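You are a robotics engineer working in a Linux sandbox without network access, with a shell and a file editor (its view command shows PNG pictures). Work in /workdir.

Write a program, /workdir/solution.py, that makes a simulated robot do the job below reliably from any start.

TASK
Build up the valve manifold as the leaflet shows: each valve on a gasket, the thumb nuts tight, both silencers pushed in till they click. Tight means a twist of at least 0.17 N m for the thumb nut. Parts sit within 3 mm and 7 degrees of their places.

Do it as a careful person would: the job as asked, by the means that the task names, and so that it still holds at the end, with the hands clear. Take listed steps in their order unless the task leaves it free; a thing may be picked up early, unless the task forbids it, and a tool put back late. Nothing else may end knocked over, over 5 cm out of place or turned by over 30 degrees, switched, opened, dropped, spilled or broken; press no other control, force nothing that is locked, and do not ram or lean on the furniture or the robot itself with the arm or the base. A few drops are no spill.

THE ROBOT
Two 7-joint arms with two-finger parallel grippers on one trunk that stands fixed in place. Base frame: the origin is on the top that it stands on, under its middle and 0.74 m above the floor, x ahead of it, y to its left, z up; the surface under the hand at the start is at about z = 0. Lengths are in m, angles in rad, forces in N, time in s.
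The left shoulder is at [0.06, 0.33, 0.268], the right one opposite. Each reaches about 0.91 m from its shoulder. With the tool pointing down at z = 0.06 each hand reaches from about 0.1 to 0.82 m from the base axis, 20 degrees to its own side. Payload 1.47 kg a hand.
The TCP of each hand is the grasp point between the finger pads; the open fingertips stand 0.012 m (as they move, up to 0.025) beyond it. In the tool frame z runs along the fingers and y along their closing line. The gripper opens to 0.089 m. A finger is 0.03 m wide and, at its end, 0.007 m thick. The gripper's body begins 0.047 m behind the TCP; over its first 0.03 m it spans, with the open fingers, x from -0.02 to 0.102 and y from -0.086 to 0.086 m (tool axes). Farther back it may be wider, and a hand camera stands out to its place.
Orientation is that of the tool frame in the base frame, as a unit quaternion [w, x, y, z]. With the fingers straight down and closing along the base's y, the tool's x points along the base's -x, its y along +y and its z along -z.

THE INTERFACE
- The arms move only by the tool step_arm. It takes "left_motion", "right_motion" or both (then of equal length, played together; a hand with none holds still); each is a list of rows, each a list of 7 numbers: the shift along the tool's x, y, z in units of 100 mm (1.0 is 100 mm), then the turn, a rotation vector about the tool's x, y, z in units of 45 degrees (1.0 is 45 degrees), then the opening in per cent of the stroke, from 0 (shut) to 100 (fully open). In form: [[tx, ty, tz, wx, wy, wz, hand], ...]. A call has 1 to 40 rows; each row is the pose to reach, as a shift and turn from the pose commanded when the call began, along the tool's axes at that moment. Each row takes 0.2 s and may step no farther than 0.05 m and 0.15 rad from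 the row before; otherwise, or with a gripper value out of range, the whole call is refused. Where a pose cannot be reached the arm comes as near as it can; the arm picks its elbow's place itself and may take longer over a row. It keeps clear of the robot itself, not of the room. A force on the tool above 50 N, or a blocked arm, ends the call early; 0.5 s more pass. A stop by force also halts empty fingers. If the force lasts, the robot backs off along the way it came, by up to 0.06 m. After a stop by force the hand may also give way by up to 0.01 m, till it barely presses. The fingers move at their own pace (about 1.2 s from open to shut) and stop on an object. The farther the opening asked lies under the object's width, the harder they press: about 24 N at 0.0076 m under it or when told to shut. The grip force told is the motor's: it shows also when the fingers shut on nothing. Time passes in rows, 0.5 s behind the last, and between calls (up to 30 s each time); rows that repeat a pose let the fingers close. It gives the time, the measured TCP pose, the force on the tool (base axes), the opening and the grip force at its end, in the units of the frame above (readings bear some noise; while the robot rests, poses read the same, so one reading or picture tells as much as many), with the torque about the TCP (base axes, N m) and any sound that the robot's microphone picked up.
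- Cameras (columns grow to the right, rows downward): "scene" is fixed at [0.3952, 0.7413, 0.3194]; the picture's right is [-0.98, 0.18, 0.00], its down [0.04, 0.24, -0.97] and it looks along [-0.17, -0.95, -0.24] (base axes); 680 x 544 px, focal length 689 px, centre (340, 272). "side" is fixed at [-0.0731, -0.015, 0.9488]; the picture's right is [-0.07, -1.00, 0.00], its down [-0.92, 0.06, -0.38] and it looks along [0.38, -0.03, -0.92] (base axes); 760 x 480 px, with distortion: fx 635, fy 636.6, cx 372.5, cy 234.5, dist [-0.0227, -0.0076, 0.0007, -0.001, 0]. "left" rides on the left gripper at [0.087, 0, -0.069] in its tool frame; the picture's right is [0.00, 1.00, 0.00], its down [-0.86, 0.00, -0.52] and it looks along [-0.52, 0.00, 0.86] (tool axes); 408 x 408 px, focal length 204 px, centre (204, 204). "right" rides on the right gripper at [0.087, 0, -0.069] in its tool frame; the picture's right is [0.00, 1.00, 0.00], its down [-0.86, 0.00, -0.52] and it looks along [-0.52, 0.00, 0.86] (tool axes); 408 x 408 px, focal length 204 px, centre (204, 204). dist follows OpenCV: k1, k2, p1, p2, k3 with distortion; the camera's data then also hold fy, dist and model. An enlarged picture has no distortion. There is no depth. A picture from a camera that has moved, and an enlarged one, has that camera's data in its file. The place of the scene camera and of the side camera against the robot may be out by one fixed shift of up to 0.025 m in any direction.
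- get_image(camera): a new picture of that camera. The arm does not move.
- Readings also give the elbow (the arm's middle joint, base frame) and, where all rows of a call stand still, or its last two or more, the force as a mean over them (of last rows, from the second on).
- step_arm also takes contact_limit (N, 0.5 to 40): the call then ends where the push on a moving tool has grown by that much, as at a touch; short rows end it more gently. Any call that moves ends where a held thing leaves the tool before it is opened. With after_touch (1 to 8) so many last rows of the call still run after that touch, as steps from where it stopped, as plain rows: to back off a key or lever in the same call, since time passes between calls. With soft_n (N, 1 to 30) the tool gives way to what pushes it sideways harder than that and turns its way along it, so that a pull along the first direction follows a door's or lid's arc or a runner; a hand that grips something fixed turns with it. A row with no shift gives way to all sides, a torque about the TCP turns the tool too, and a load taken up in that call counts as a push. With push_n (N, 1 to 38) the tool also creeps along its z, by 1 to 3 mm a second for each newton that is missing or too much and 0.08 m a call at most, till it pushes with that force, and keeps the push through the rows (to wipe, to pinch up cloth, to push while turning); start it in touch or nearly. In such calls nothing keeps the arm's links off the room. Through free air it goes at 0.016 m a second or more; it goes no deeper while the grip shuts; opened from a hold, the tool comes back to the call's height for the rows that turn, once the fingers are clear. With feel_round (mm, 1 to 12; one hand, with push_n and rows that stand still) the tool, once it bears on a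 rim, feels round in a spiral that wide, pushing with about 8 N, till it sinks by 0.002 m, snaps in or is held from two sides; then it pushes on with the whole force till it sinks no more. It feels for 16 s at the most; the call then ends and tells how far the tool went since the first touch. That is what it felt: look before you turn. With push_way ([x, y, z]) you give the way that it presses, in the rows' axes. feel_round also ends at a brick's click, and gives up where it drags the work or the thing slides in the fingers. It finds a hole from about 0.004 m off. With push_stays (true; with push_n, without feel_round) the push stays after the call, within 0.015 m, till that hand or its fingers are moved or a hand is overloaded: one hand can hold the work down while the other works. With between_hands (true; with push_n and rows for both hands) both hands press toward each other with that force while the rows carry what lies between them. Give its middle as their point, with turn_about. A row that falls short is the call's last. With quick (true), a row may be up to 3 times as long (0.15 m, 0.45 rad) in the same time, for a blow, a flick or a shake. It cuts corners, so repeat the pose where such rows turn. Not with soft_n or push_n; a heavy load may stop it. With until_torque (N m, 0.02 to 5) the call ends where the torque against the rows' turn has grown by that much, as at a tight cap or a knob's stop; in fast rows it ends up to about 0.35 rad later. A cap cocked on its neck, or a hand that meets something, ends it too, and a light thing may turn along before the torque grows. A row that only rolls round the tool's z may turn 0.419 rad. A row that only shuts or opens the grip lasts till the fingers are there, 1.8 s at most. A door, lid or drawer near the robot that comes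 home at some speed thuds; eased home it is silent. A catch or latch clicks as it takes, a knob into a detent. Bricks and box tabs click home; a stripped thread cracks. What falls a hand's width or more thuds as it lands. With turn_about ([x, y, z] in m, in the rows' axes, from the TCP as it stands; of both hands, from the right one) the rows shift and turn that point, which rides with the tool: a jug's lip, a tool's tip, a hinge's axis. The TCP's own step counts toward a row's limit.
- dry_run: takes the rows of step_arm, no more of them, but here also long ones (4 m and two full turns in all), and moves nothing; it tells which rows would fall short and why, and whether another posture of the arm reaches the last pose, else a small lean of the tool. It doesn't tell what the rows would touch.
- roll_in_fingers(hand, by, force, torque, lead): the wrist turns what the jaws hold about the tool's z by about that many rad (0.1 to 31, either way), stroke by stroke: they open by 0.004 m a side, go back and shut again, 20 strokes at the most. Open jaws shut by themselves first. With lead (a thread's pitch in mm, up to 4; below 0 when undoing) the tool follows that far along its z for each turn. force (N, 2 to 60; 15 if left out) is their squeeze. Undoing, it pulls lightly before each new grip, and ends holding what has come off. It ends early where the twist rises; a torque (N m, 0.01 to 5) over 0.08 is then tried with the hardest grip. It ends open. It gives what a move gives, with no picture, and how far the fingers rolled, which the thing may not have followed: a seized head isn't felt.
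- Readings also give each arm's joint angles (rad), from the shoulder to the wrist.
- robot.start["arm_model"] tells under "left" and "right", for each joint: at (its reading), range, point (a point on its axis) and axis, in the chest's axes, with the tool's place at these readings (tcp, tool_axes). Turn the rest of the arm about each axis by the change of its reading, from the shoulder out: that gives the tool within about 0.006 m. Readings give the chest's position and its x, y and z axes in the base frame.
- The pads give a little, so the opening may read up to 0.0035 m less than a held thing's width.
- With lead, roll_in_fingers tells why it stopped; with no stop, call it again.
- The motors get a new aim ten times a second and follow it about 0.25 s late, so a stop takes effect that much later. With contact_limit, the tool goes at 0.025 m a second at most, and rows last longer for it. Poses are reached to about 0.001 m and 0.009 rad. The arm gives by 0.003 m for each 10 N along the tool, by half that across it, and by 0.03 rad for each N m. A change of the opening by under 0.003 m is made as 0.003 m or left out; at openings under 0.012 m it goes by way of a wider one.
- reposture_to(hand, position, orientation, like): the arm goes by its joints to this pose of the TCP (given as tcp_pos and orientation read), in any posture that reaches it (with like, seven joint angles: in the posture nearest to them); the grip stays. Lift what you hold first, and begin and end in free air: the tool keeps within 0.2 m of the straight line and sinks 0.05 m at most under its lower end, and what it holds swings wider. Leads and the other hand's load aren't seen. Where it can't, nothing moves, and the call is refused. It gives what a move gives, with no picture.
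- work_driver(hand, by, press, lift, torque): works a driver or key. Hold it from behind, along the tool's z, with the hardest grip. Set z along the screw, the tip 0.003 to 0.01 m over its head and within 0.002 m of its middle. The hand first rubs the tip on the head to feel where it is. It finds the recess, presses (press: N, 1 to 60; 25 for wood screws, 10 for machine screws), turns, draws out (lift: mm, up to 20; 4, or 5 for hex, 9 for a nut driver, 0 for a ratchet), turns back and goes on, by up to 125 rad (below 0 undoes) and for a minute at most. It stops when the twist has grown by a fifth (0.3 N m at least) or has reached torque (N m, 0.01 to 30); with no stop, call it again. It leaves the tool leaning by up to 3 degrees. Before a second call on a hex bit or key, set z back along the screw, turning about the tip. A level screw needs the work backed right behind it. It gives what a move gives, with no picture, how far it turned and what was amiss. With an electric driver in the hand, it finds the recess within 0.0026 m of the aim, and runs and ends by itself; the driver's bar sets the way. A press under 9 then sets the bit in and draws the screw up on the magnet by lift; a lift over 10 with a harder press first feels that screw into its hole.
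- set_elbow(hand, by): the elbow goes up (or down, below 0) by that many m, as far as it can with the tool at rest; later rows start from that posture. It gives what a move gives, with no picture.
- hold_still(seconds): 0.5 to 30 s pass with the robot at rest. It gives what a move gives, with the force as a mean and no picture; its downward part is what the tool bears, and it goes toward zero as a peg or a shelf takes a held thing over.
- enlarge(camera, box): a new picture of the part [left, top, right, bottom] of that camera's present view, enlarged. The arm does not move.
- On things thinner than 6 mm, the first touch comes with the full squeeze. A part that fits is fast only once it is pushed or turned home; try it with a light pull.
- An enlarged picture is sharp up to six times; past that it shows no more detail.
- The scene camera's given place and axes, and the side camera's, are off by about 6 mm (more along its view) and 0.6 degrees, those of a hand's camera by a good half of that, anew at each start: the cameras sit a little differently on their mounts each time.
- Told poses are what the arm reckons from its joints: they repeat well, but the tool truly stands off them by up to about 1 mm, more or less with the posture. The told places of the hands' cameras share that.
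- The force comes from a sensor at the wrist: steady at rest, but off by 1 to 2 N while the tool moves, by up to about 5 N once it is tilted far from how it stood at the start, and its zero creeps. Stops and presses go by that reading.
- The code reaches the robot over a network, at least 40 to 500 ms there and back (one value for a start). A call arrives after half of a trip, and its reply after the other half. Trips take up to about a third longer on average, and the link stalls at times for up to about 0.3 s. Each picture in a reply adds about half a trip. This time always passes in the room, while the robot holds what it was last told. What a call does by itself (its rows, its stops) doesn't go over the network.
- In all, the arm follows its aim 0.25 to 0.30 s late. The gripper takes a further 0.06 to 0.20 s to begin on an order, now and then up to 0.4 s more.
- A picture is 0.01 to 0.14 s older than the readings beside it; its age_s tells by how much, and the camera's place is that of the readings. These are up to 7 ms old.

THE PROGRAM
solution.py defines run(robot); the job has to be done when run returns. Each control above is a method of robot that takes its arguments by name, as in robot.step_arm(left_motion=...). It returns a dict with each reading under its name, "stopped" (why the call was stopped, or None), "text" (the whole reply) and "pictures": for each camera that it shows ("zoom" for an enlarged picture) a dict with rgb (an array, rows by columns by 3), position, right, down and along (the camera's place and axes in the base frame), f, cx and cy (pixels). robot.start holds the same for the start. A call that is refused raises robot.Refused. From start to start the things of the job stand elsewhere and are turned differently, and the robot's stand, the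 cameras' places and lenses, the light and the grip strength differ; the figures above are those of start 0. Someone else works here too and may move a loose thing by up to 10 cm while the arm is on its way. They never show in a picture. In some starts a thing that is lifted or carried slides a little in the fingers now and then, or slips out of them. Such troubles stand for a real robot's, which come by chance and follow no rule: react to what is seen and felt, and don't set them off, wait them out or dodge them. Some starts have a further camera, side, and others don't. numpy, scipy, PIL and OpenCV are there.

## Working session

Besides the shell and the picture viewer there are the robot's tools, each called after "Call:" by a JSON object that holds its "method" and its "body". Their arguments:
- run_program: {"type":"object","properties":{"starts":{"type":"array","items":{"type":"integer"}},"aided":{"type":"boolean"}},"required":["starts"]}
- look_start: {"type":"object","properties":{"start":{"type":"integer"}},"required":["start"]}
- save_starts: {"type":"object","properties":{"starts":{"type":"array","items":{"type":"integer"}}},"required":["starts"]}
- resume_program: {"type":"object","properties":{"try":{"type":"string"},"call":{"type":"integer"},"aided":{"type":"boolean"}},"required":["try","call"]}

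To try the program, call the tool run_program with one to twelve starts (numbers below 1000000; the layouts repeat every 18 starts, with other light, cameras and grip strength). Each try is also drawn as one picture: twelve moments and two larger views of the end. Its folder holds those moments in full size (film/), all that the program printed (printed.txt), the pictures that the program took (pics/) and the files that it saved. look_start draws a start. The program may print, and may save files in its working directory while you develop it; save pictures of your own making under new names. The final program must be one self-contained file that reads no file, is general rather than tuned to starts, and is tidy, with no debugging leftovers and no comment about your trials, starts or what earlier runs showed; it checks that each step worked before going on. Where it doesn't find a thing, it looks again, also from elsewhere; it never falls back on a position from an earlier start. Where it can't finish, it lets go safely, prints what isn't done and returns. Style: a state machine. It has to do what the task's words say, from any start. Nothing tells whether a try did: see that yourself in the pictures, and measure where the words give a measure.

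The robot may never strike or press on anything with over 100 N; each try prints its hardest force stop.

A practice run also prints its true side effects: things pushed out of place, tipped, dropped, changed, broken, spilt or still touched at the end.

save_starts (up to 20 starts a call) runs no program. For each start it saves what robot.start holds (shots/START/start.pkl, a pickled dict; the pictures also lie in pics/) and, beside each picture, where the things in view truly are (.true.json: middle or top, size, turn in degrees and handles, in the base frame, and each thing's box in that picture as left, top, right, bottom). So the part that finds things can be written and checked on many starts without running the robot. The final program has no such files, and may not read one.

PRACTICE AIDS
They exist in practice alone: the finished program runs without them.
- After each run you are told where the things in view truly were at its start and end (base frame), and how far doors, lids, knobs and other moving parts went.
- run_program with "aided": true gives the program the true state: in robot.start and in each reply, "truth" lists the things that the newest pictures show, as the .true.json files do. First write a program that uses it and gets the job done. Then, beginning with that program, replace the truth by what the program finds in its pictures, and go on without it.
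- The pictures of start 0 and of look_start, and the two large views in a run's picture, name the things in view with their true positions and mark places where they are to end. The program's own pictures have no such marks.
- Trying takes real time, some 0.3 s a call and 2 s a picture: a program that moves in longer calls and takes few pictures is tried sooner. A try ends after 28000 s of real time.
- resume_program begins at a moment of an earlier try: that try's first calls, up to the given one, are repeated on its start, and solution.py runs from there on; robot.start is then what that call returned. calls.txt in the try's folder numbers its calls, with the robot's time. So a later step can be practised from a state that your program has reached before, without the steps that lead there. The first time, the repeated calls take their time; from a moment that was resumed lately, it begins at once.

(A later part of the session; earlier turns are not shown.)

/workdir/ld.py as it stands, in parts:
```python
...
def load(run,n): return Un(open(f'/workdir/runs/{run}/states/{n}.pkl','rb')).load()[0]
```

```bash
cd /workdir && sed -n 95,215p runs/025_start27/o.txt | cut -c1-230; sed -n 80,125p runs/025_start26/o.txt | cut -c1-230
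```

```text
   yaw -180 [ 0.88  0.07  0.11  2.29 -0.01  0.78  0.99]
LOWER #259 332s yellow valve on station 2
   truth ('solenoid valve', [0.315, -0.039, 0.098], -90.0, 1)
   fit ['follow_load'] v40 share 1.00 moved [ 0.38  0.1  -0.22  0.03  0.02 -0.1 ] at [303.69 -38.97  84.84]
   #262 339s {'contact_limit': 5} 24 | None | [304.  -40.1  69.7] F [-0.5, 0.5, 1.4] T [-0.01, -0.02, 0.01] w 0.026 24.4 q7 0.988
CHECK #264 342s yellow valve on station 2
   truth ('solenoid valve', [0.315, -0.04, 0.05], -90.0, 0)
   fit ['check'] v41 share 0.83 moved [ 0.29  0.05 -0.2  -0.27  0.21  0.22] at [303.66 -39.4   37.  ]
NEXT_STEP #269 349s green valve on station 3
FIND #269 349s green valve on station 3
   truth ('solenoid valve', [0.367, 0.222, 0.019], -90.0, 0)
   fit ['confirm'] v43 share 0.90 moved [ 0.19  0.48  0.5  -0.35 -0.78  0.01] at [356.24 222.63   6.  ]
   loose [('gre', [356.0, 223.0, 6.0])]
PICK #279 361s green valve on station 3
   #286 372s {'contact_limit': 5} 18 | None | [356.7 222.6  39.1] F [0.0, -0.2, 0.7] T [0.02, 0.0, 0.02] w 0.0375 0.1 q7 0.353
   grasp [355.99 222.74  24.  ] depth 0.01 yaw 180 tilt 0 gap 0.006 width 0.026 24.9 held [ -0.07   0.07  33.2  179.29  -0.37  -1.76]
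CARRY #288 375s green valve on station 3
   truth ('solenoid valve', [0.367, 0.223, 0.049], -90.0, 0)
   fit ['follow_load'] v44 share 0.88 moved [-0.81  0.41 -0.22  0.04  0.26 -0.14] at [355.73 223.84  35.97]
   yaw -180 [1.01 0.21 0.03 2.11 0.01 0.84 1.04]
LOWER #293 381s green valve on station 3
   truth ('solenoid valve', [0.314, -0.092, 0.094], -90.0, 4)
   fit ['follow_load'] v45 share 0.95 moved [-0.22 -0.06 -2.32  0.23  3.08 -0.31] at [302.23 -91.46  82.17]
   #296 388s {'contact_limit': 5} 23 | row 23: TOUCH | [302.9 -90.6  73.3] F [0.3, -0.3, 1.1] T [0.05, 0.01, 0.01] w 0.026 24.8 q7 1.121
CHECK #298 390s green valve on station 3
   truth ('solenoid valve', [0.314, -0.09, 0.05], -90.0, 0)
   fit ['check'] v46 share 0.94 moved [ 0.41 -0.27 -0.25  0.41 -0.12  0.05] at [303.88 -89.72  36.99]
NEXT_STEP #303 398s thumb nut on station 1
FIND #307 403s thumb nut on station 1
   truth ('thumb nut', [0.292, -0.258, 0.013], -151.0, 0)
   fit ['confirm'] v48 share 0.75 moved [ 0.94  0.32  1.92 -0.    0.14 -0.  ] at [ 292.97 -257.28    5.19]
   loose [('thu', [269.0, -356.0, 5.0]), ('thu', [270.0, -302.0, 5.0]), ('thu', [293.0, -257.0, 5.0]), ('sil', [360.0, -303.0, 13.0]), ('sil', [339.0, -272.0, 8.0])]
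PICK #317 421s thumb nut on station 1
   #324 433s {'contact_limit': 5} 18 | None | [ 297.6 -255.7   37.6] F [0.3, -0.3, -0.1] T [0.05, 0.05, -0.01] w 0.0325 0.1 q7 0.024
   grasp [ 293.   -257.28   16.69] depth 0.006500000000000001 yaw 195 tilt -12 gap 0.004 width 0.0241 24.6 held [   2.17    0.38   32.47   -0.01 -168.21   -0.1 ]
CARRY #326 436s thumb nut on station 1
   truth ('thumb nut', [0.292, -0.257, 0.043], -152.0, 1)
   fit ['follow_load'] v49 share 0.92 moved [ 0.11 -0.21 -0.12  0.07 -1.19  0.  ] at [ 292.7  -257.31   35.37]
   yaw -180 [0.74 0.09 0.14 2.27 0.16 0.92 0.78]
LOWER #331 441s thumb nut on station 1
   truth ('thumb nut', [0.302, 0.011, 0.091], -167.0, 2)
   fit ['follow_load'] v50 share 0.88 moved [ 0.28 -0.19  0.1  -0.    0.1   0.  ] at [302.93  10.93  83.18]
   #334 444s {'contact_limit': 5} 9 | row 7: TOUCH | [307.9  10.6 102.4] F [0.1, -0.1, 0.2] T [-0.01, 0.05, -0.02] w 0.0241 25.1 q7 0.763
CHECK #336 447s thumb nut on station 1
   truth ('thumb nut', [0.303, 0.01, 0.078], -167.0, 0)
   fit ['check'] v51 share 0.89 moved [-0.12  0.14  6.61 -0.07 -0.3   0.  ] at [303.28  11.12  70.82]
SCREW_DOWN #341 454s thumb nut on station 1
   #346 462s {'contact_limit': 5} 13 | None | [303.3  10.9  95.9] F [0.2, 0.0, 0.1] T [0.01, 0.04, 0.0] w 0.0316 0.0 q7 -2.171
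   #352 471s {'until_torque': 0.08} 13 | None | [303.   11.   97.2] F [-0.2, -1.0, 2.7] T [-0.03, 0.03, 0.01] w 0.0241 24.8 q7 2.496
   #357 484s {'until_torque': 0.08} 13 | None | [303.4  10.7  95. ] F [0.9, 1.2, -2.5] T [0.02, -0.01, -0.03] w 0.0244 24.6 q7 2.496
   #362 497s {'until_torque': 0.08} 13 | None | [303.4  10.4  95.5] F [0.3, 0.8, -0.4] T [-0.04, 0.1, -0.01] w 0.0241 24.9 q7 2.51
   #367 510s {'until_torque': 0.08} 13 | None | [303.1  10.8  95.2] F [1.1, 1.4, -3.0] T [0.04, 0.02, 0.0] w 0.0241 25.0 q7 2.512
   #372 522s {'until_torque': 0.08} 13 | None | [303.   10.7  95.2] F [0.9, 0.8, -0.1] T [-0.02, 0.1, 0.02] w 0.0244 25.1 q7 2.51
   #377 534s {'until_torque': 0.08} 13 | None | [303.2  10.6  95.1] F [1.4, 1.6, -2.8] T [-0.01, 0.06, -0.03] w 0.0244 25.2 q7 2.508
   #382 547s {'until_torque': 0.08} 13 | None | [303.4  11.   95. ] F [1.2, 1.2, -3.0] T [0.02, 0.03, -0.04] w 0.0241 25.2 q7 2.515
   #387 559s {'until_torque': 0.08} 13 | row 8: TORQUE | [303.2  10.6  95.7] F [-0.4, -0.1, -0.2] T [-0.04, 0.02, -0.05] w 0.0241 24.9 q7 0.23
TIGHTEN #387 559s thumb nut on station 1
   #392 566s {'until_torque': 0.19} 8 | row 3: TORQUE | [303.   10.7  95.8] F [0.0, -0.2, -0.2] T [-0.02, 0.06, -0.08] w 0.0244 25.4 q7 -1.742
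CHECK #394 569s thumb nut on station 1
   truth ('thumb nut', [0.303, 0.01, 0.072], 175.0, 0)
   fit ['check'] v52 share 0.89 moved [-0.07  0.19  0.39 -0.28 -0.28 -0.  ] at [303.33  11.18  64.6 ]
NEXT_STEP #399 573s thumb nut on station 2
FIND #399 573s thumb nut on station 2
   truth ('thumb nut', [0.268, -0.356, 0.013], 90.0, 0)
   fit ['confirm'] v54 share 0.88 moved [ 0.96  0.21  1.49 -0.    0.27 -0.  ] at [ 269.36 -355.76    5.81]
   loose [('thu', [269.0, -356.0, 6.0]), ('thu', [269.0, -302.0, 5.0]), ('sil', [361.0, -304.0, 13.0]), ('sil', [339.0, -271.0, 8.0])]
PICK #409 591s thumb nut on station 2
   #416 604s {'contact_limit': 5} 18 | None | [ 274.5 -355.9   38. ] F [0.5, 0.2, -0.4] T [-0.01, 0.11, 0.01] w 0.0319 0.1 q7 -0.07
   grasp [ 269.42 -355.76   17.31] depth 0.006500000000000001 yaw 180 tilt -12 gap 0.004 width 0.0244 24.9 held [   1.72   -0.09   32.65    0.02 -168.22    0.2 ]
CARRY #418 607s thumb nut on station 2
   truth ('thumb nut', [0.268, -0.356, 0.043], 90.0, 0)
   fit ['follow_load'] v55 share 0.90 moved [ 0.01 -0.02 -0.33 -0.01 -0.65  0.  ] at [ 269.26 -355.43   35.58]
   yaw -90 [ 0.89 -0.01  0.05  2.37 -0.14  0.94 -0.54]
LOWER #423 614s thumb nut on station 2
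   truth ('thumb nut', [0.302, -0.039, 0.091], 180.0, 1)
   fit ['follow_load'] v56 share 0.84 moved [ 0.57  0.02 -0.26  0.05 -0.26 -0.  ] at [302.71 -38.84  82.73]
   #426 617s {'contact_limit': 5} 9 | row 7: TOUCH | [303.3 -33.9 103.4] F [0.4, -0.1, -0.1] T [-0.03, 0.08, -0.01] w 0.0244 25.2 q7 -0.548
CHECK #428 619s thumb nut on station 2
   truth ('thumb nut', [0.303, -0.04, 0.078], -180.0, 0)
   fit ['check'] v57 share 0.84 moved [ 0.    0.11  5.93 -0.13 -0.07 -0.  ] at [303.51 -38.91  70.14]
SCREW_DOWN #433 625s thumb nut on station 2
   #438 633s {'contact_limit': 5} 13 | None | [303.7 -39.   96.2] F [0.4, -0.2, -0.3] T [0.04, 0.08, 0.0] w 0.0319 0.1 q7 -2.264
   #444 642s {'until_torque': 0.08} 13 | None | [303.4 -39.6  97.3] F [-0.7, -0.5, 2.6] T [-0.04, 0.11, 0.02] w 0.0241 25.3 q7 2.477
   #449 655s {'until_torque': 0.08} 13 | None | [303.4 -39.3  95. ] F [2.2, 0.8, -0.3] T [0.03, 0.09, -0.03] w 0.0241 25.5 q7 2.482
   #454 667s {'until_torque': 0.08} 13 | None | [303.3 -39.5  95. ] F [1.0, -3.0, -0.1] T [0.02, 0.07, 0.02] w 0.0244 25.2 q7 2.508
   #459 679s {'until_torque': 0.08} 13 | None | [303.2 -39.5  95.3] F [1.5, 1.4, -0.3] T [0.05, 0.07, -0.03] w 0.0241 25.2 q7 2.489
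   #464 693s {'until_torque': 0.08} 13 | None | [303.3 -39.3  95.3] F [1.7, 1.0, -0.3] T [0.05, 0.07, -0.02] w 0.0241 24.7 q7 2.501
   #469 706s {'until_torque': 0.08} 13 | None | [303.6 -38.9  95.1] F [1.9, 1.0, -2.9] T [0.05, 0.07, -0.03] w 0.0244 25.0 q7 2.489
   #474 720s {'until_torque': 0.08} 13 | None | [303.4 -39.3  95. ] F [1.6, 1.2, -0.3] T [0.03, 0.08, -0.01] w 0.0244 24.2 q7 2.499
   #479 731s {'until_torque': 0.08} 13 | row 8: TORQUE | [303.2 -39.5  95.6] F [0.0, -1.4, -0.1] T [0.0, 0.0, -0.06] w 0.0241 24.6 q7 0.22
TIGHTEN #479 731s thumb nut on station 2
   #484 738s {'until_torque': 0.19} 8 | row 3: TORQUE | [303.5 -39.6  96.5] F [1.1, -1.1, 0.3] T [0.07, 0.05, -0.04] w 0.0241 24.6 q7 -2.098
CHECK #486 741s thumb nut on station 2
   truth ('thumb nut', [0.303, -0.04, 0.072], 179.0, 0)
   fit ['check'] v58 share 0.91 moved [ 0.03  0.15  0.37 -0.28 -0.09 -0.  ] at [303.55 -38.86  64.57]
NEXT_STEP #491 745s thumb nut on station 3
FIND #491 745s thumb nut on station 3
   truth ('thumb nut', [0.268, -0.302, 0.013], 90.0, 0)
   fit ['confirm'] v60 share 0.73 moved [ 1.15 -0.38  1.94  0.08  0.   -0.  ] at [ 268.36 -301.77    4.69]
   loose [('thu', [268.0, -302.0, 5.0]), ('sil', [361.0, -304.0, 13.0]), ('sil', [339.0, -272.0, 8.0])]
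PICK #501 760s thumb nut on station 3
   #508 774s {'contact_limit': 5} 18 | None | [ 272.7 -302.9   36.9] F [0.6, -0.5, -0.1] T [0.08, 0.1, -0.02] w 0.0319 0.0 q7 0.248
   grasp [ 268.36 -301.79   16.19] depth 0.006500000000000001 yaw 165 tilt -12 gap 0.004 width 0.0241 24.9 held [   2.39   -0.2    32.42   -0.04 -168.01   -0.4 ]
CARRY #510 777s thumb nut on station 3
   truth ('thumb nut', [0.268, -0.302, 0.043], 90.0, 1)
   fit ['follow_load'] v61 share 0.87 moved [ 0.35 -0.31 -0.16  0.15 -1.21  0.  ] at [ 268.1  -301.69   34.43]
   yaw -180 [ 0.69 -0.14  0.02  2.52  0.16  0.9   0.59]
LOWER #515 781s thumb nut on station 3
   truth ('thumb nut', [0.304, -0.09, 0.092], 105.0, 2)
   fit ['follow_load'] v62 share 0.94 moved [ 0.27  0.3  -0.05  0.03 -0.59 -0.  ] at [303.06 -89.77  83.45]
   #518 785s {'contact_limit': 5} 9 | row 6: TOUCH | [307.8 -89.  106.5] F [0.3, -0.1, -0.4] T [0.03, 0.05, -0.01] w 0.0241 25.0 q7 0.602
   #519 788s {'push_n': 8, 'feel_round': 4, 'push_way': [0.18, 0.0, 0.98]} 2 | row 2: it sank and bears again, or is held from two sides | [306.9 -89.3 101. ] F [0.7, -0.7, 0.3] T [0.06, 0.07, 0.0] w 0.0241 25.1 q7 0.606 the right
   #520 789s {'contact_limit': 5} 4 | row 3: TOUCH | [306.9 -89.3 101. ] F [0.4, -0.6, 0.2] T [0.08, 0.07, 0.0] w 0.0241 24.7 q7 0.604
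CHECK #522 792s thumb nut on station 3
   truth ('thumb nut', [0.303, -0.09, 0.078], 105.0, 0)
   fit ['check'] v63 share 0.95 moved [-0.18  0.22  7.02 -0.59 -0.49 -0.  ] at [303.45 -88.8   71.22]
SCREW_DOWN #527 799s thumb nut on station 3
   #532 807s {'contact_limit': 5} 13 | None | [303.6 -88.9  95.9] F [0.2, -0.4, 0.0] T [0.07, 0.04, -0.01] w 0.0325 0.0 q7 -2.358
   #538 817s {'until_torque': 0.08} 13 | None | [303.6 -89.4  96.9] F [-0.6, -2.4, 2.4] T [0.09, 0.0, 0.01] w 0.0241 24.9 q7 2.351
   #543 828s {'until_torque': 0.08} 13 | None | [303.5 -89.5  95. ] F [1.1, -3.3, 0.0] T [0.1, 0.04, 0.02] w 0.0244 25.3 q7 2.492
   #548 840s {'until_torque': 0.08} 13 | None | [303.5 -89.5  95.3] F [1.8, 0.9, -0.3] T [0.09, 0.03, -0.03] w 0.0241 25.3 q7 2.499
   #228 274s {'contact_limit': 5} 23 | row 23: TOUCH | [253.    9.8  70.8] F [0.2, -0.1, 0.2] T [0.0, 0.02, -0.01] w 0.026 27.8 q7 1.086
CHECK #230 276s blue valve on station 1
   truth ('solenoid valve', [0.265, 0.01, 0.05], -90.0, 0)
   fit ['check'] v36 share 0.97 moved [ 0.76 -0.27 -0.56 -0.03  0.23 -0.23] at [253.67  10.06  36.5 ]
NEXT_STEP #235 283s yellow valve on station 2
FIND #235 283s yellow valve on station 2
   truth ('solenoid valve', [0.303, 0.274, 0.019], -88.0, 0)
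   fit ['confirm'] v38 share 0.97 moved [0.14 0.27 0.32 0.56 0.07 2.  ] at [291.72 274.45   5.56]
   loose [('yel', [292.0, 274.0, 6.0]), ('gre', [293.0, 220.0, 5.0])]
PICK #245 294s yellow valve on station 2
   #252 305s {'contact_limit': 5} 18 | None | [295.4 274.4  40.7] F [0.1, -0.3, -0.1] T [0.03, 0.01, -0.01] w 0.038 0.0 q7 0.176
   grasp [291.74 274.28  23.56] depth 0.01 yaw 182 tilt -12 gap 0.006 width 0.026 28.1 held [   3.76    0.12   35.23 -178.78   -0.03   18.78]
CARRY #254 307s yellow valve on station 2
   truth ('solenoid valve', [0.303, 0.275, 0.049], -88.0, 0)
   fit ['follow_load'] v39 share 0.87 moved [-0.69  0.54  0.16 -0.33 -0.18 -0.01] at [290.81 275.27  35.63]
   yaw -180 [0.87 0.07 0.13 2.28 0.21 0.92 0.87]
LOWER #259 312s yellow valve on station 2
   truth ('solenoid valve', [0.265, -0.04, 0.097], -90.0, 0)
   fit ['follow_load'] v40 share 0.91 moved [-0.33 -0.02  0.06 -0.01 -0.05 -0.01] at [253.26 -39.    83.6 ]
   #262 318s {'contact_limit': 5} 23 | row 19: TOUCH | [257.4 -40.5  81.1] F [-2.9, -0.1, -2.0] T [0.02, 0.02, -0.01] w 0.026 28.1 q7 0.834
   truth ('solenoid valve', [0.265, -0.04, 0.097], -90.0, 0)
   fit ['follow_load'] v41 share 0.91 moved [-0.13 -0.29 -0.07  0.01  0.08 -0.02] at [253.27 -39.69  84.11]
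   #266 325s {'contact_limit': 5} 23 | row 19: TOUCH | [257.3 -39.6  81.4] F [-1.0, 0.4, -1.8] T [-0.03, 0.01, 0.0] w 0.026 27.6 q7 0.836
   truth ('solenoid valve', [0.266, -0.04, 0.098], -90.0, 0)
   fit ['follow_load'] v42 share 0.94 moved [-0.05  0.11 -0.04 -0.07 -0.1   0.12] at [253.45 -39.59  84.78]
   #270 333s {'contact_limit': 5} 24 | row 20: TOUCH | [257.4 -40.5  80.7] F [-0.9, 0.0, -1.8] T [0.02, 0.01, -0.01] w 0.026 27.6 q7 0.831
PRINT LOWER: the yellow valve doesn't go down on its stud
RECOVER #271 335s yellow valve on station 2
   #276 342s {'contact_limit': 5} 10 | row 10: TOUCH | [296.2 274.1  40.8] F [-0.5, 0.0, 0.3] T [0.02, 0.04, -0.01] w 0.026 27.7 q7 0.171
CHECK #278 344s yellow valve on station 2
   fit ['check'] v43 share 0.16 moved [-0.04 -0.1  -0.04  0.16  0.06  1.11] at [253.05 -39.77  37.04]
FIND #283 349s yellow valve on station 2
   truth ('solenoid valve', [0.304, 0.274, 0.019], -88.0, 0)
   fit ['confirm'] v45 share 0.97 moved [-1.38 -0.06  3.    0.1   0.03  2.03] at [292.85 274.25   5.37]
   loose [('yel', [293.0, 274.0, 5.0]), ('gre', [293.0, 220.0, 5.0])]
PICK #293 359s yellow valve on station 2
   #300 369s {'contact_limit': 5} 18 | None | [292.6 273.9  38.3] F [0.0, 0.1, 0.2] T [-0.03, 0.01, 0.0] w 0.0384 0.0 q7 -2.861
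   grasp [292.86 274.22  23.37] depth 0.01 yaw 2 tilt 0 gap 0.006 width 0.026 28.1 held [  -0.16    0.44   33.03   -0.14 -179.97    0.69]
CARRY #302 372s yellow valve on station 2
   truth ('solenoid valve', [0.304, 0.274, 0.049], -88.0, 0)
   fit ['follow_load'] v46 share 1.00 moved [ 0.71 -0.12  0.15 -0.08 -0.35  0.11] at [293.56 274.22  35.01]
   yaw 0 [ 1.   -0.01  0.08  2.4   0.02  0.75 -2.08]
LOWER #307 376s yellow valve on station 2
   truth ('solenoid valve', [0.264, -0.04, 0.098], -90.0, 1)
   fit ['follow_load'] v47 share 0.96 moved [ 0.15 -0.12 -0.45 -0.06 -0.14 -0.04] at [254.19 -39.56  84.15]
   #310 383s {'contact_limit': 5} 24 | None | [252.8 -40.2  69.7] F [-0.2, 0.1, 1.4] T [0.01, -0.08, 0.0] w 0.026 28.0 q7 -2.056
```

View /workdir/runs/025_start27/film.png

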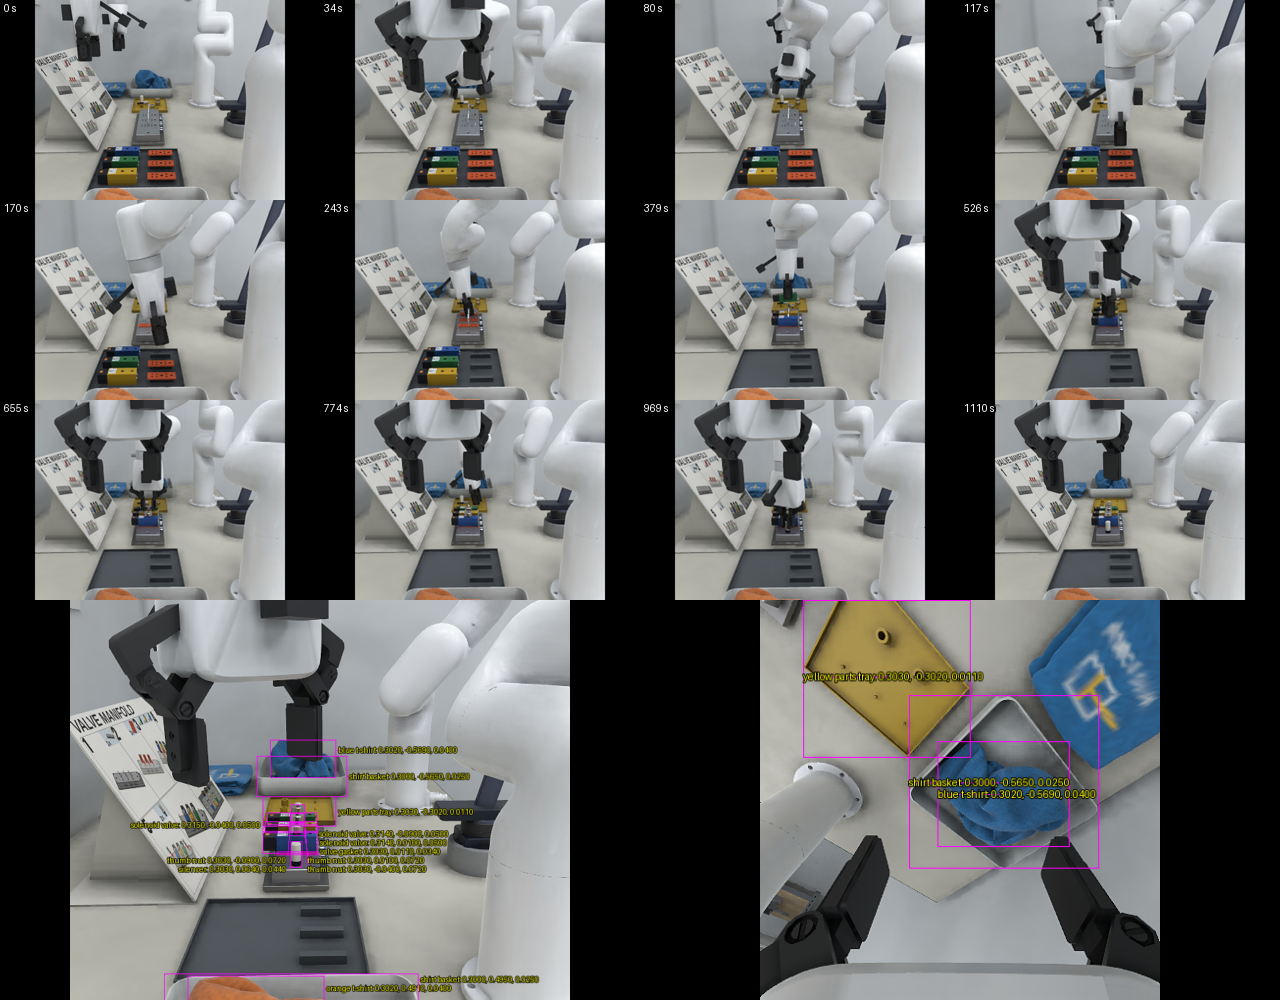

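```bash
cd /workdir && ls shots | head -40 | tr '\n' ' '; ls shots/0 shots/0/pics 2>/dev/null; python - <<'E'
import json,glob,numpy as np
for s in range(0,18):
    T={}
    for f in glob.glob(f'shots/{s}/**/*.true.json',recursive=True):
        d=json.load(open(f)); d=d['things'] if isinstance(d,dict) else d
        for t in d: T[(t['name'],tuple(t['centre']))]=t
    if s==0: print([ (t['name'],t['centre'],t.get('size'),t.get('yaw')) for t in T.values()])
    tr=[t for t in T.values() if 'grey' in t['name'] or 'gray' in t['name']]
    m=[t for t in T.values() if 'manifold' in t['name']]
    if not tr or not m: print(s,'?',{t['name'] for t in T.values()}); continue
    c=np.array(tr[0]['centre'])
    print(s,'tray-man',((c-m[0]['centre'])*1e3).round()[:2],tr[0].get('yaw'),'man yaw',m[0].get('yaw'),'gaskets',sorted([tuple(((np.array(t['centre'])-c)*1e3).round()[:2].tolist())+(t.get('yaw'),) for t in T.values() if 'gasket' in t['name']],key=lambda a:a[1]))
E
```

```text
0 1 10 11 12 13 14 15 16 17 2 3 4 5 6 7 8 9 shots/0:
pics
start.pkl

shots/0/pics:
000_left.json
000_left.png
000_left.true.json
000_right.json
000_right.png
000_right.true.json
000_scene.json
000_scene.png
000_scene.true.json
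000_side.json
000_side.png
000_side.true.json
[('valve gasket', [0.268, 0.276, 0.019], [0.026, 0.064, 0.003], -90.0), ('solenoid valve', [0.367, 0.168, 0.019], [0.026, 0.086, 0.028], -90.0), ('valve gasket', [0.268, 0.222, 0.019], [0.026, 0.064, 0.003], -90.0), ('solenoid valve', [0.367, 0.276, 0.019], [0.026, 0.086, 0.028], -90.0), ('valve gasket', [0.268, 0.168, 0.019], [0.026, 0.064, 0.003], -90.0), ('solenoid valve', [0.367, 0.222, 0.019], [0.026, 0.086, 0.028], -90.0), ('thumb nut', [0.261, -0.252, 0.013], [0.024, 0.024, 0.016], 91.0), ('thumb nut', [0.287, -0.29, 0.013], [0.024, 0.024, 0.016], -3.0), ('thumb nut', [0.263, -0.36, 0.013], [0.024, 0.024, 0.016], 91.0), ('silencer', [0.331, -0.275, 0.033], [0.016, 0.016, 0.051], 91.0), ('silencer', [0.332, -0.335, 0.033], [0.016, 0.016, 0.051], 91.0), ('leaflet', [0.538, -0.04, 0.133], [0.42, 0.193, 0.265], -90.0), ('valve manifold', [0.303, -0.04, 0.038], [0.264, 0.1, 0.075], -90.0), ('grey valve tray', [0.323, 0.222, 0.009], [0.185, 0.21, 0.017], -90.0), ('yellow parts tray', [0.297, -0.306, 0.011], [0.185, 0.15, 0.022], -89.0)]
0 tray-man [ 20. 262.] -90.0 man yaw -90.0 gaskets [(-55.0, -54.0, -90.0), (-55.0, 0.0, -90.0), (-55.0, 54.0, -90.0)]
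1 tray-man [ 19. 264.] -90.0 man yaw -90.0 gaskets [(-55.0, -55.0, -90.0), (-55.0, -1.0, -90.0), (-56.0, 53.0, -90.0)]
2 tray-man [ 20. 262.] -90.0 man yaw -90.0 gaskets [(-55.0, -54.0, -90.0), (-55.0, 0.0, -90.0), (-55.0, 54.0, -90.0)]
3 tray-man [  7. 253.] -85.0 man yaw -90.0 gaskets [(-50.0, -58.0, -85.0), (-54.0, -4.0, -85.0), (-59.0, 50.0, -85.0)]
4 tray-man [ 20. 262.] -90.0 man yaw -90.0 gaskets [(-55.0, -54.0, -90.0), (-55.0, 0.0, -90.0), (-55.0, 54.0, -90.0)]
5 tray-man [  9. 257.] -91.0 man yaw -90.0 gaskets [(-56.0, -53.0, -91.0), (-55.0, 1.0, -91.0), (-54.0, 55.0, -91.0)]
6 tray-man [ 11. 271.] -94.0 man yaw -90.0 gaskets [(-59.0, -51.0, -94.0), (-55.0, 3.0, -94.0), (-52.0, 57.0, -94.0)]
7 tray-man [ 20. 262.] -90.0 man yaw -90.0 gaskets [(-55.0, -54.0, -90.0), (-55.0, 0.0, -90.0), (-55.0, 54.0, -90.0)]
8 tray-man [  8. 259.] -88.0 man yaw -90.0 gaskets [(-53.0, -56.0, -88.0), (-55.0, -2.0, -88.0), (-57.0, 52.0, -88.0)]
9 tray-man [ 20. 262.] -90.0 man yaw -90.0 gaskets [(-55.0, -54.0, -90.0), (-55.0, 0.0, -90.0), (-55.0, 54.0, -90.0)]
10 tray-man [ 20. 262.] -90.0 man yaw -90.0 gaskets [(-55.0, -54.0, -90.0), (-55.0, 0.0, -90.0), (-55.0, 54.0, -90.0)]
11 tray-man [ 20. 262.] -90.0 man yaw -90.0 gaskets [(-55.0, -54.0, -90.0), (-55.0, 0.0, -90.0), (-55.0, 54.0, -90.0)]
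12 tray-man [ 20. 262.] -90.0 man yaw -90.0 gaskets [(-55.0, -54.0, -90.0), (-55.0, 0.0, -90.0), (-55.0, 54.0, -90.0)]
13 tray-man [ 10. 263.] -87.0 man yaw -90.0 gaskets [(-52.0, -56.0, -87.0), (-55.0, -3.0, -87.0), (-58.0, 51.0, -87.0)]
14 tray-man [  8. 260.] -90.0 man yaw -90.0 gaskets [(-56.0, -54.0, -90.0), (-55.0, 0.0, -90.0), (-55.0, 54.0, -90.0)]
15 ? {'yellow parts tray', 'valve gasket', 'solenoid valve', 'silencer', 'leaflet', 'folded blue t-shirt', 'thumb nut', 'blue t-shirt', 'valve manifold'}
16 tray-man [ 20. 262.] -90.0 man yaw -90.0 gaskets [(-55.0, -54.0, -90.0), (-55.0, 0.0, -90.0), (-55.0, 54.0, -90.0)]
17 tray-man [ 14. 261.] -92.0 man yaw -90.0 gaskets [(-56.0, -53.0, -92.0), (-55.0, 1.0, -92.0), (-53.0, 55.0, -92.0)]
```

```bash
cd /workdir && grep -h -A7 '^PLUG_IN\|^PRESS_HOME' runs/025_start27/o.txt runs/025_start29/o.txt | grep -v truth | cut -c1-520; grep -h 'drag\|gave up\|gives up' runs/*/o.txt | cut -c1-420 | head
```

```text
PLUG_IN #609 947s silencer in the left exhaust
   fit ['follow_load'] v68 share 0.98 moved [-0.06 -0.39 -0.09  0.1   0.14 -0.  ] at [303.01  65.77  41.57]
   #612 951s {'contact_limit': 5} 10 | None | [303.3  64.9  75.2] F [0.1, -0.8, 0.8] T [0.11, 0.04, 0.0] w 0.016 24.9 q7 -0.026
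   #613 969s {'push_n': 25, 'feel_round': 3, 'push_way': [-0.02, 0.0, 1.0]} 2 | None | [304.   64.7  74.6] F [-2.0, 3.7, 5.3] T [0.29, 0.18, 0.01] w 0.0157 25.0 q7 -0.016 the right tool went since the first touch=[0.0007, -0.0004, -0.0005]
CHECK #615 972s silencer in the left exhaust
   fit ['check'] v69 share 0.92 moved [ 0.11  0.03  0.95 -0.18  0.02 -0.  ] at [303.41  65.02  19.66]
PRESS_HOME #620 978s silencer in the left exhaust
   #625 988s {'contact_limit': 28} 18 | None | [304.1  66.4  93.3] F [-3.0, -6.5, 17.8] T [-0.06, 0.18, -0.02] w 0.0 18.6 q7 -0.534 heard=snap
CHECK #626 989s silencer in the left exhaust
   fit ['check'] v70 share 0.93 moved [ 0.18  0.14 -0.24 -0.26 -0.03  0.  ] at [303.48  65.13  18.48]
NEXT_STEP #631 995s silencer in the right exhaust
FIND #631 995s silencer in the right exhaust
--
PLUG_IN #681 1078s silencer in the right exhaust
   fit ['follow_load'] v76 share 0.87 moved [ 1.18 -0.19  0.47 -0.05  1.05  0.  ] at [ 302.42 -143.41   42.33]
   #684 1083s {'contact_limit': 5} 10 | row 10: TOUCH | [ 326.7 -142.9   66.4] F [-0.1, -1.0, 1.4] T [0.12, 0.04, -0.08] w 0.0157 24.5 q7 0.272
   #685 1094s {'push_n': 25, 'feel_round': 3, 'push_way': [0.61, -0.01, 0.79]} 2 | row 2: it sank and bears again, or is held from two sides | [ 326.1 -142.8   61.5] F [-0.9, -2.4, 2.0] T [0.28, 0.02, -0.08] w 0.0157 24.5 q7 0.265 the right tool went since the first touch=[-0.0009, 0.0002, -0.0047] heard=snap
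CHECK #687 1096s silencer in the right exhaust
   fit ['check'] v77 share 0.93 moved [ 0.04  0.06  0.66 -0.5  -0.55  0.  ] at [ 303.81 -142.96   19.35]
--
PLUG_IN #643 1127s silencer in the left exhaust
   fit ['follow_load'] v72 share 0.73 moved [-0.77 -0.66  1.    0.08  0.91 -0.  ] at [303.59 -36.38  42.87]
   #646 1132s {'contact_limit': 5} 10 | row 5: TOUCH | [324.4 -36.5  78.2] F [0.8, -0.3, 0.2] T [0.05, 0.02, -0.01] w 0.0155 27.9 q7 0.415
   #647 1150s {'push_n': 25, 'feel_round': 3, 'push_way': [0.6, 0.0, 0.8]} 2 | None | [324.7 -36.2  64.7] F [1.8, -4.3, 9.5] T [-0.12, 0.12, 0.07] w 0.0155 28.0 q7 0.386 the right tool went since the first touch=[-0.0003, 0.0, -0.0013]
CHECK #649 1153s silencer in the left exhaust
   fit ['check'] v73 share 0.95 moved [ 0.14  0.02  1.65 -0.27 -0.42 -0.  ] at [303.18 -36.29  21.26]
PRESS_HOME #654 1161s silencer in the left exhaust
   #659 1173s {'contact_limit': 28} 18 | None | [303.4 -35.5  93.4] F [-5.5, -6.6, 21.1] T [-0.13, 0.15, 0.01] w 0.0 21.8 q7 -0.689 heard=snap
CHECK #660 1174s silencer in the left exhaust
   fit ['check'] v74 share 0.93 moved [ 0.14 -0.17  0.19 -0.18 -0.31 -0.  ] at [303.18 -36.48  19.79]
NEXT_STEP #665 1181s silencer in the right exhaust
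FIND #665 1181s silencer in the right exhaust
--
PLUG_IN #715 1272s silencer in the right exhaust
   fit ['follow_load'] v80 share 0.98 moved [ 0.19  0.42  0.58  0.04  1.3  -0.  ] at [ 302.28 -245.17   42.69]
   #718 1277s {'contact_limit': 5} 10 | None | [ 324.4 -244.3   65.4] F [-1.0, 0.0, 0.0] T [0.01, 0.03, -0.01] w 0.0155 28.1 q7 0.12
   #719 1286s {'push_n': 25, 'feel_round': 3, 'push_way': [0.61, 0.0, 0.8]} 2 | row 2: it sank and bears again, or is held from two sides | [ 323.  -244.2   63.6] F [-0.2, -1.0, 0.7] T [0.1, 0.1, 0.02] w 0.0155 28.0 q7 0.162 the right tool went since the first touch=[-0.0015, 0.0002, -0.0013] heard=snap
CHECK #721 1288s silencer in the right exhaust
   fit ['check'] v81 share 0.89 moved [-0.1  -0.13  0.   -0.03 -0.61 -0.  ] at [ 303.01 -244.44   19.51]
```

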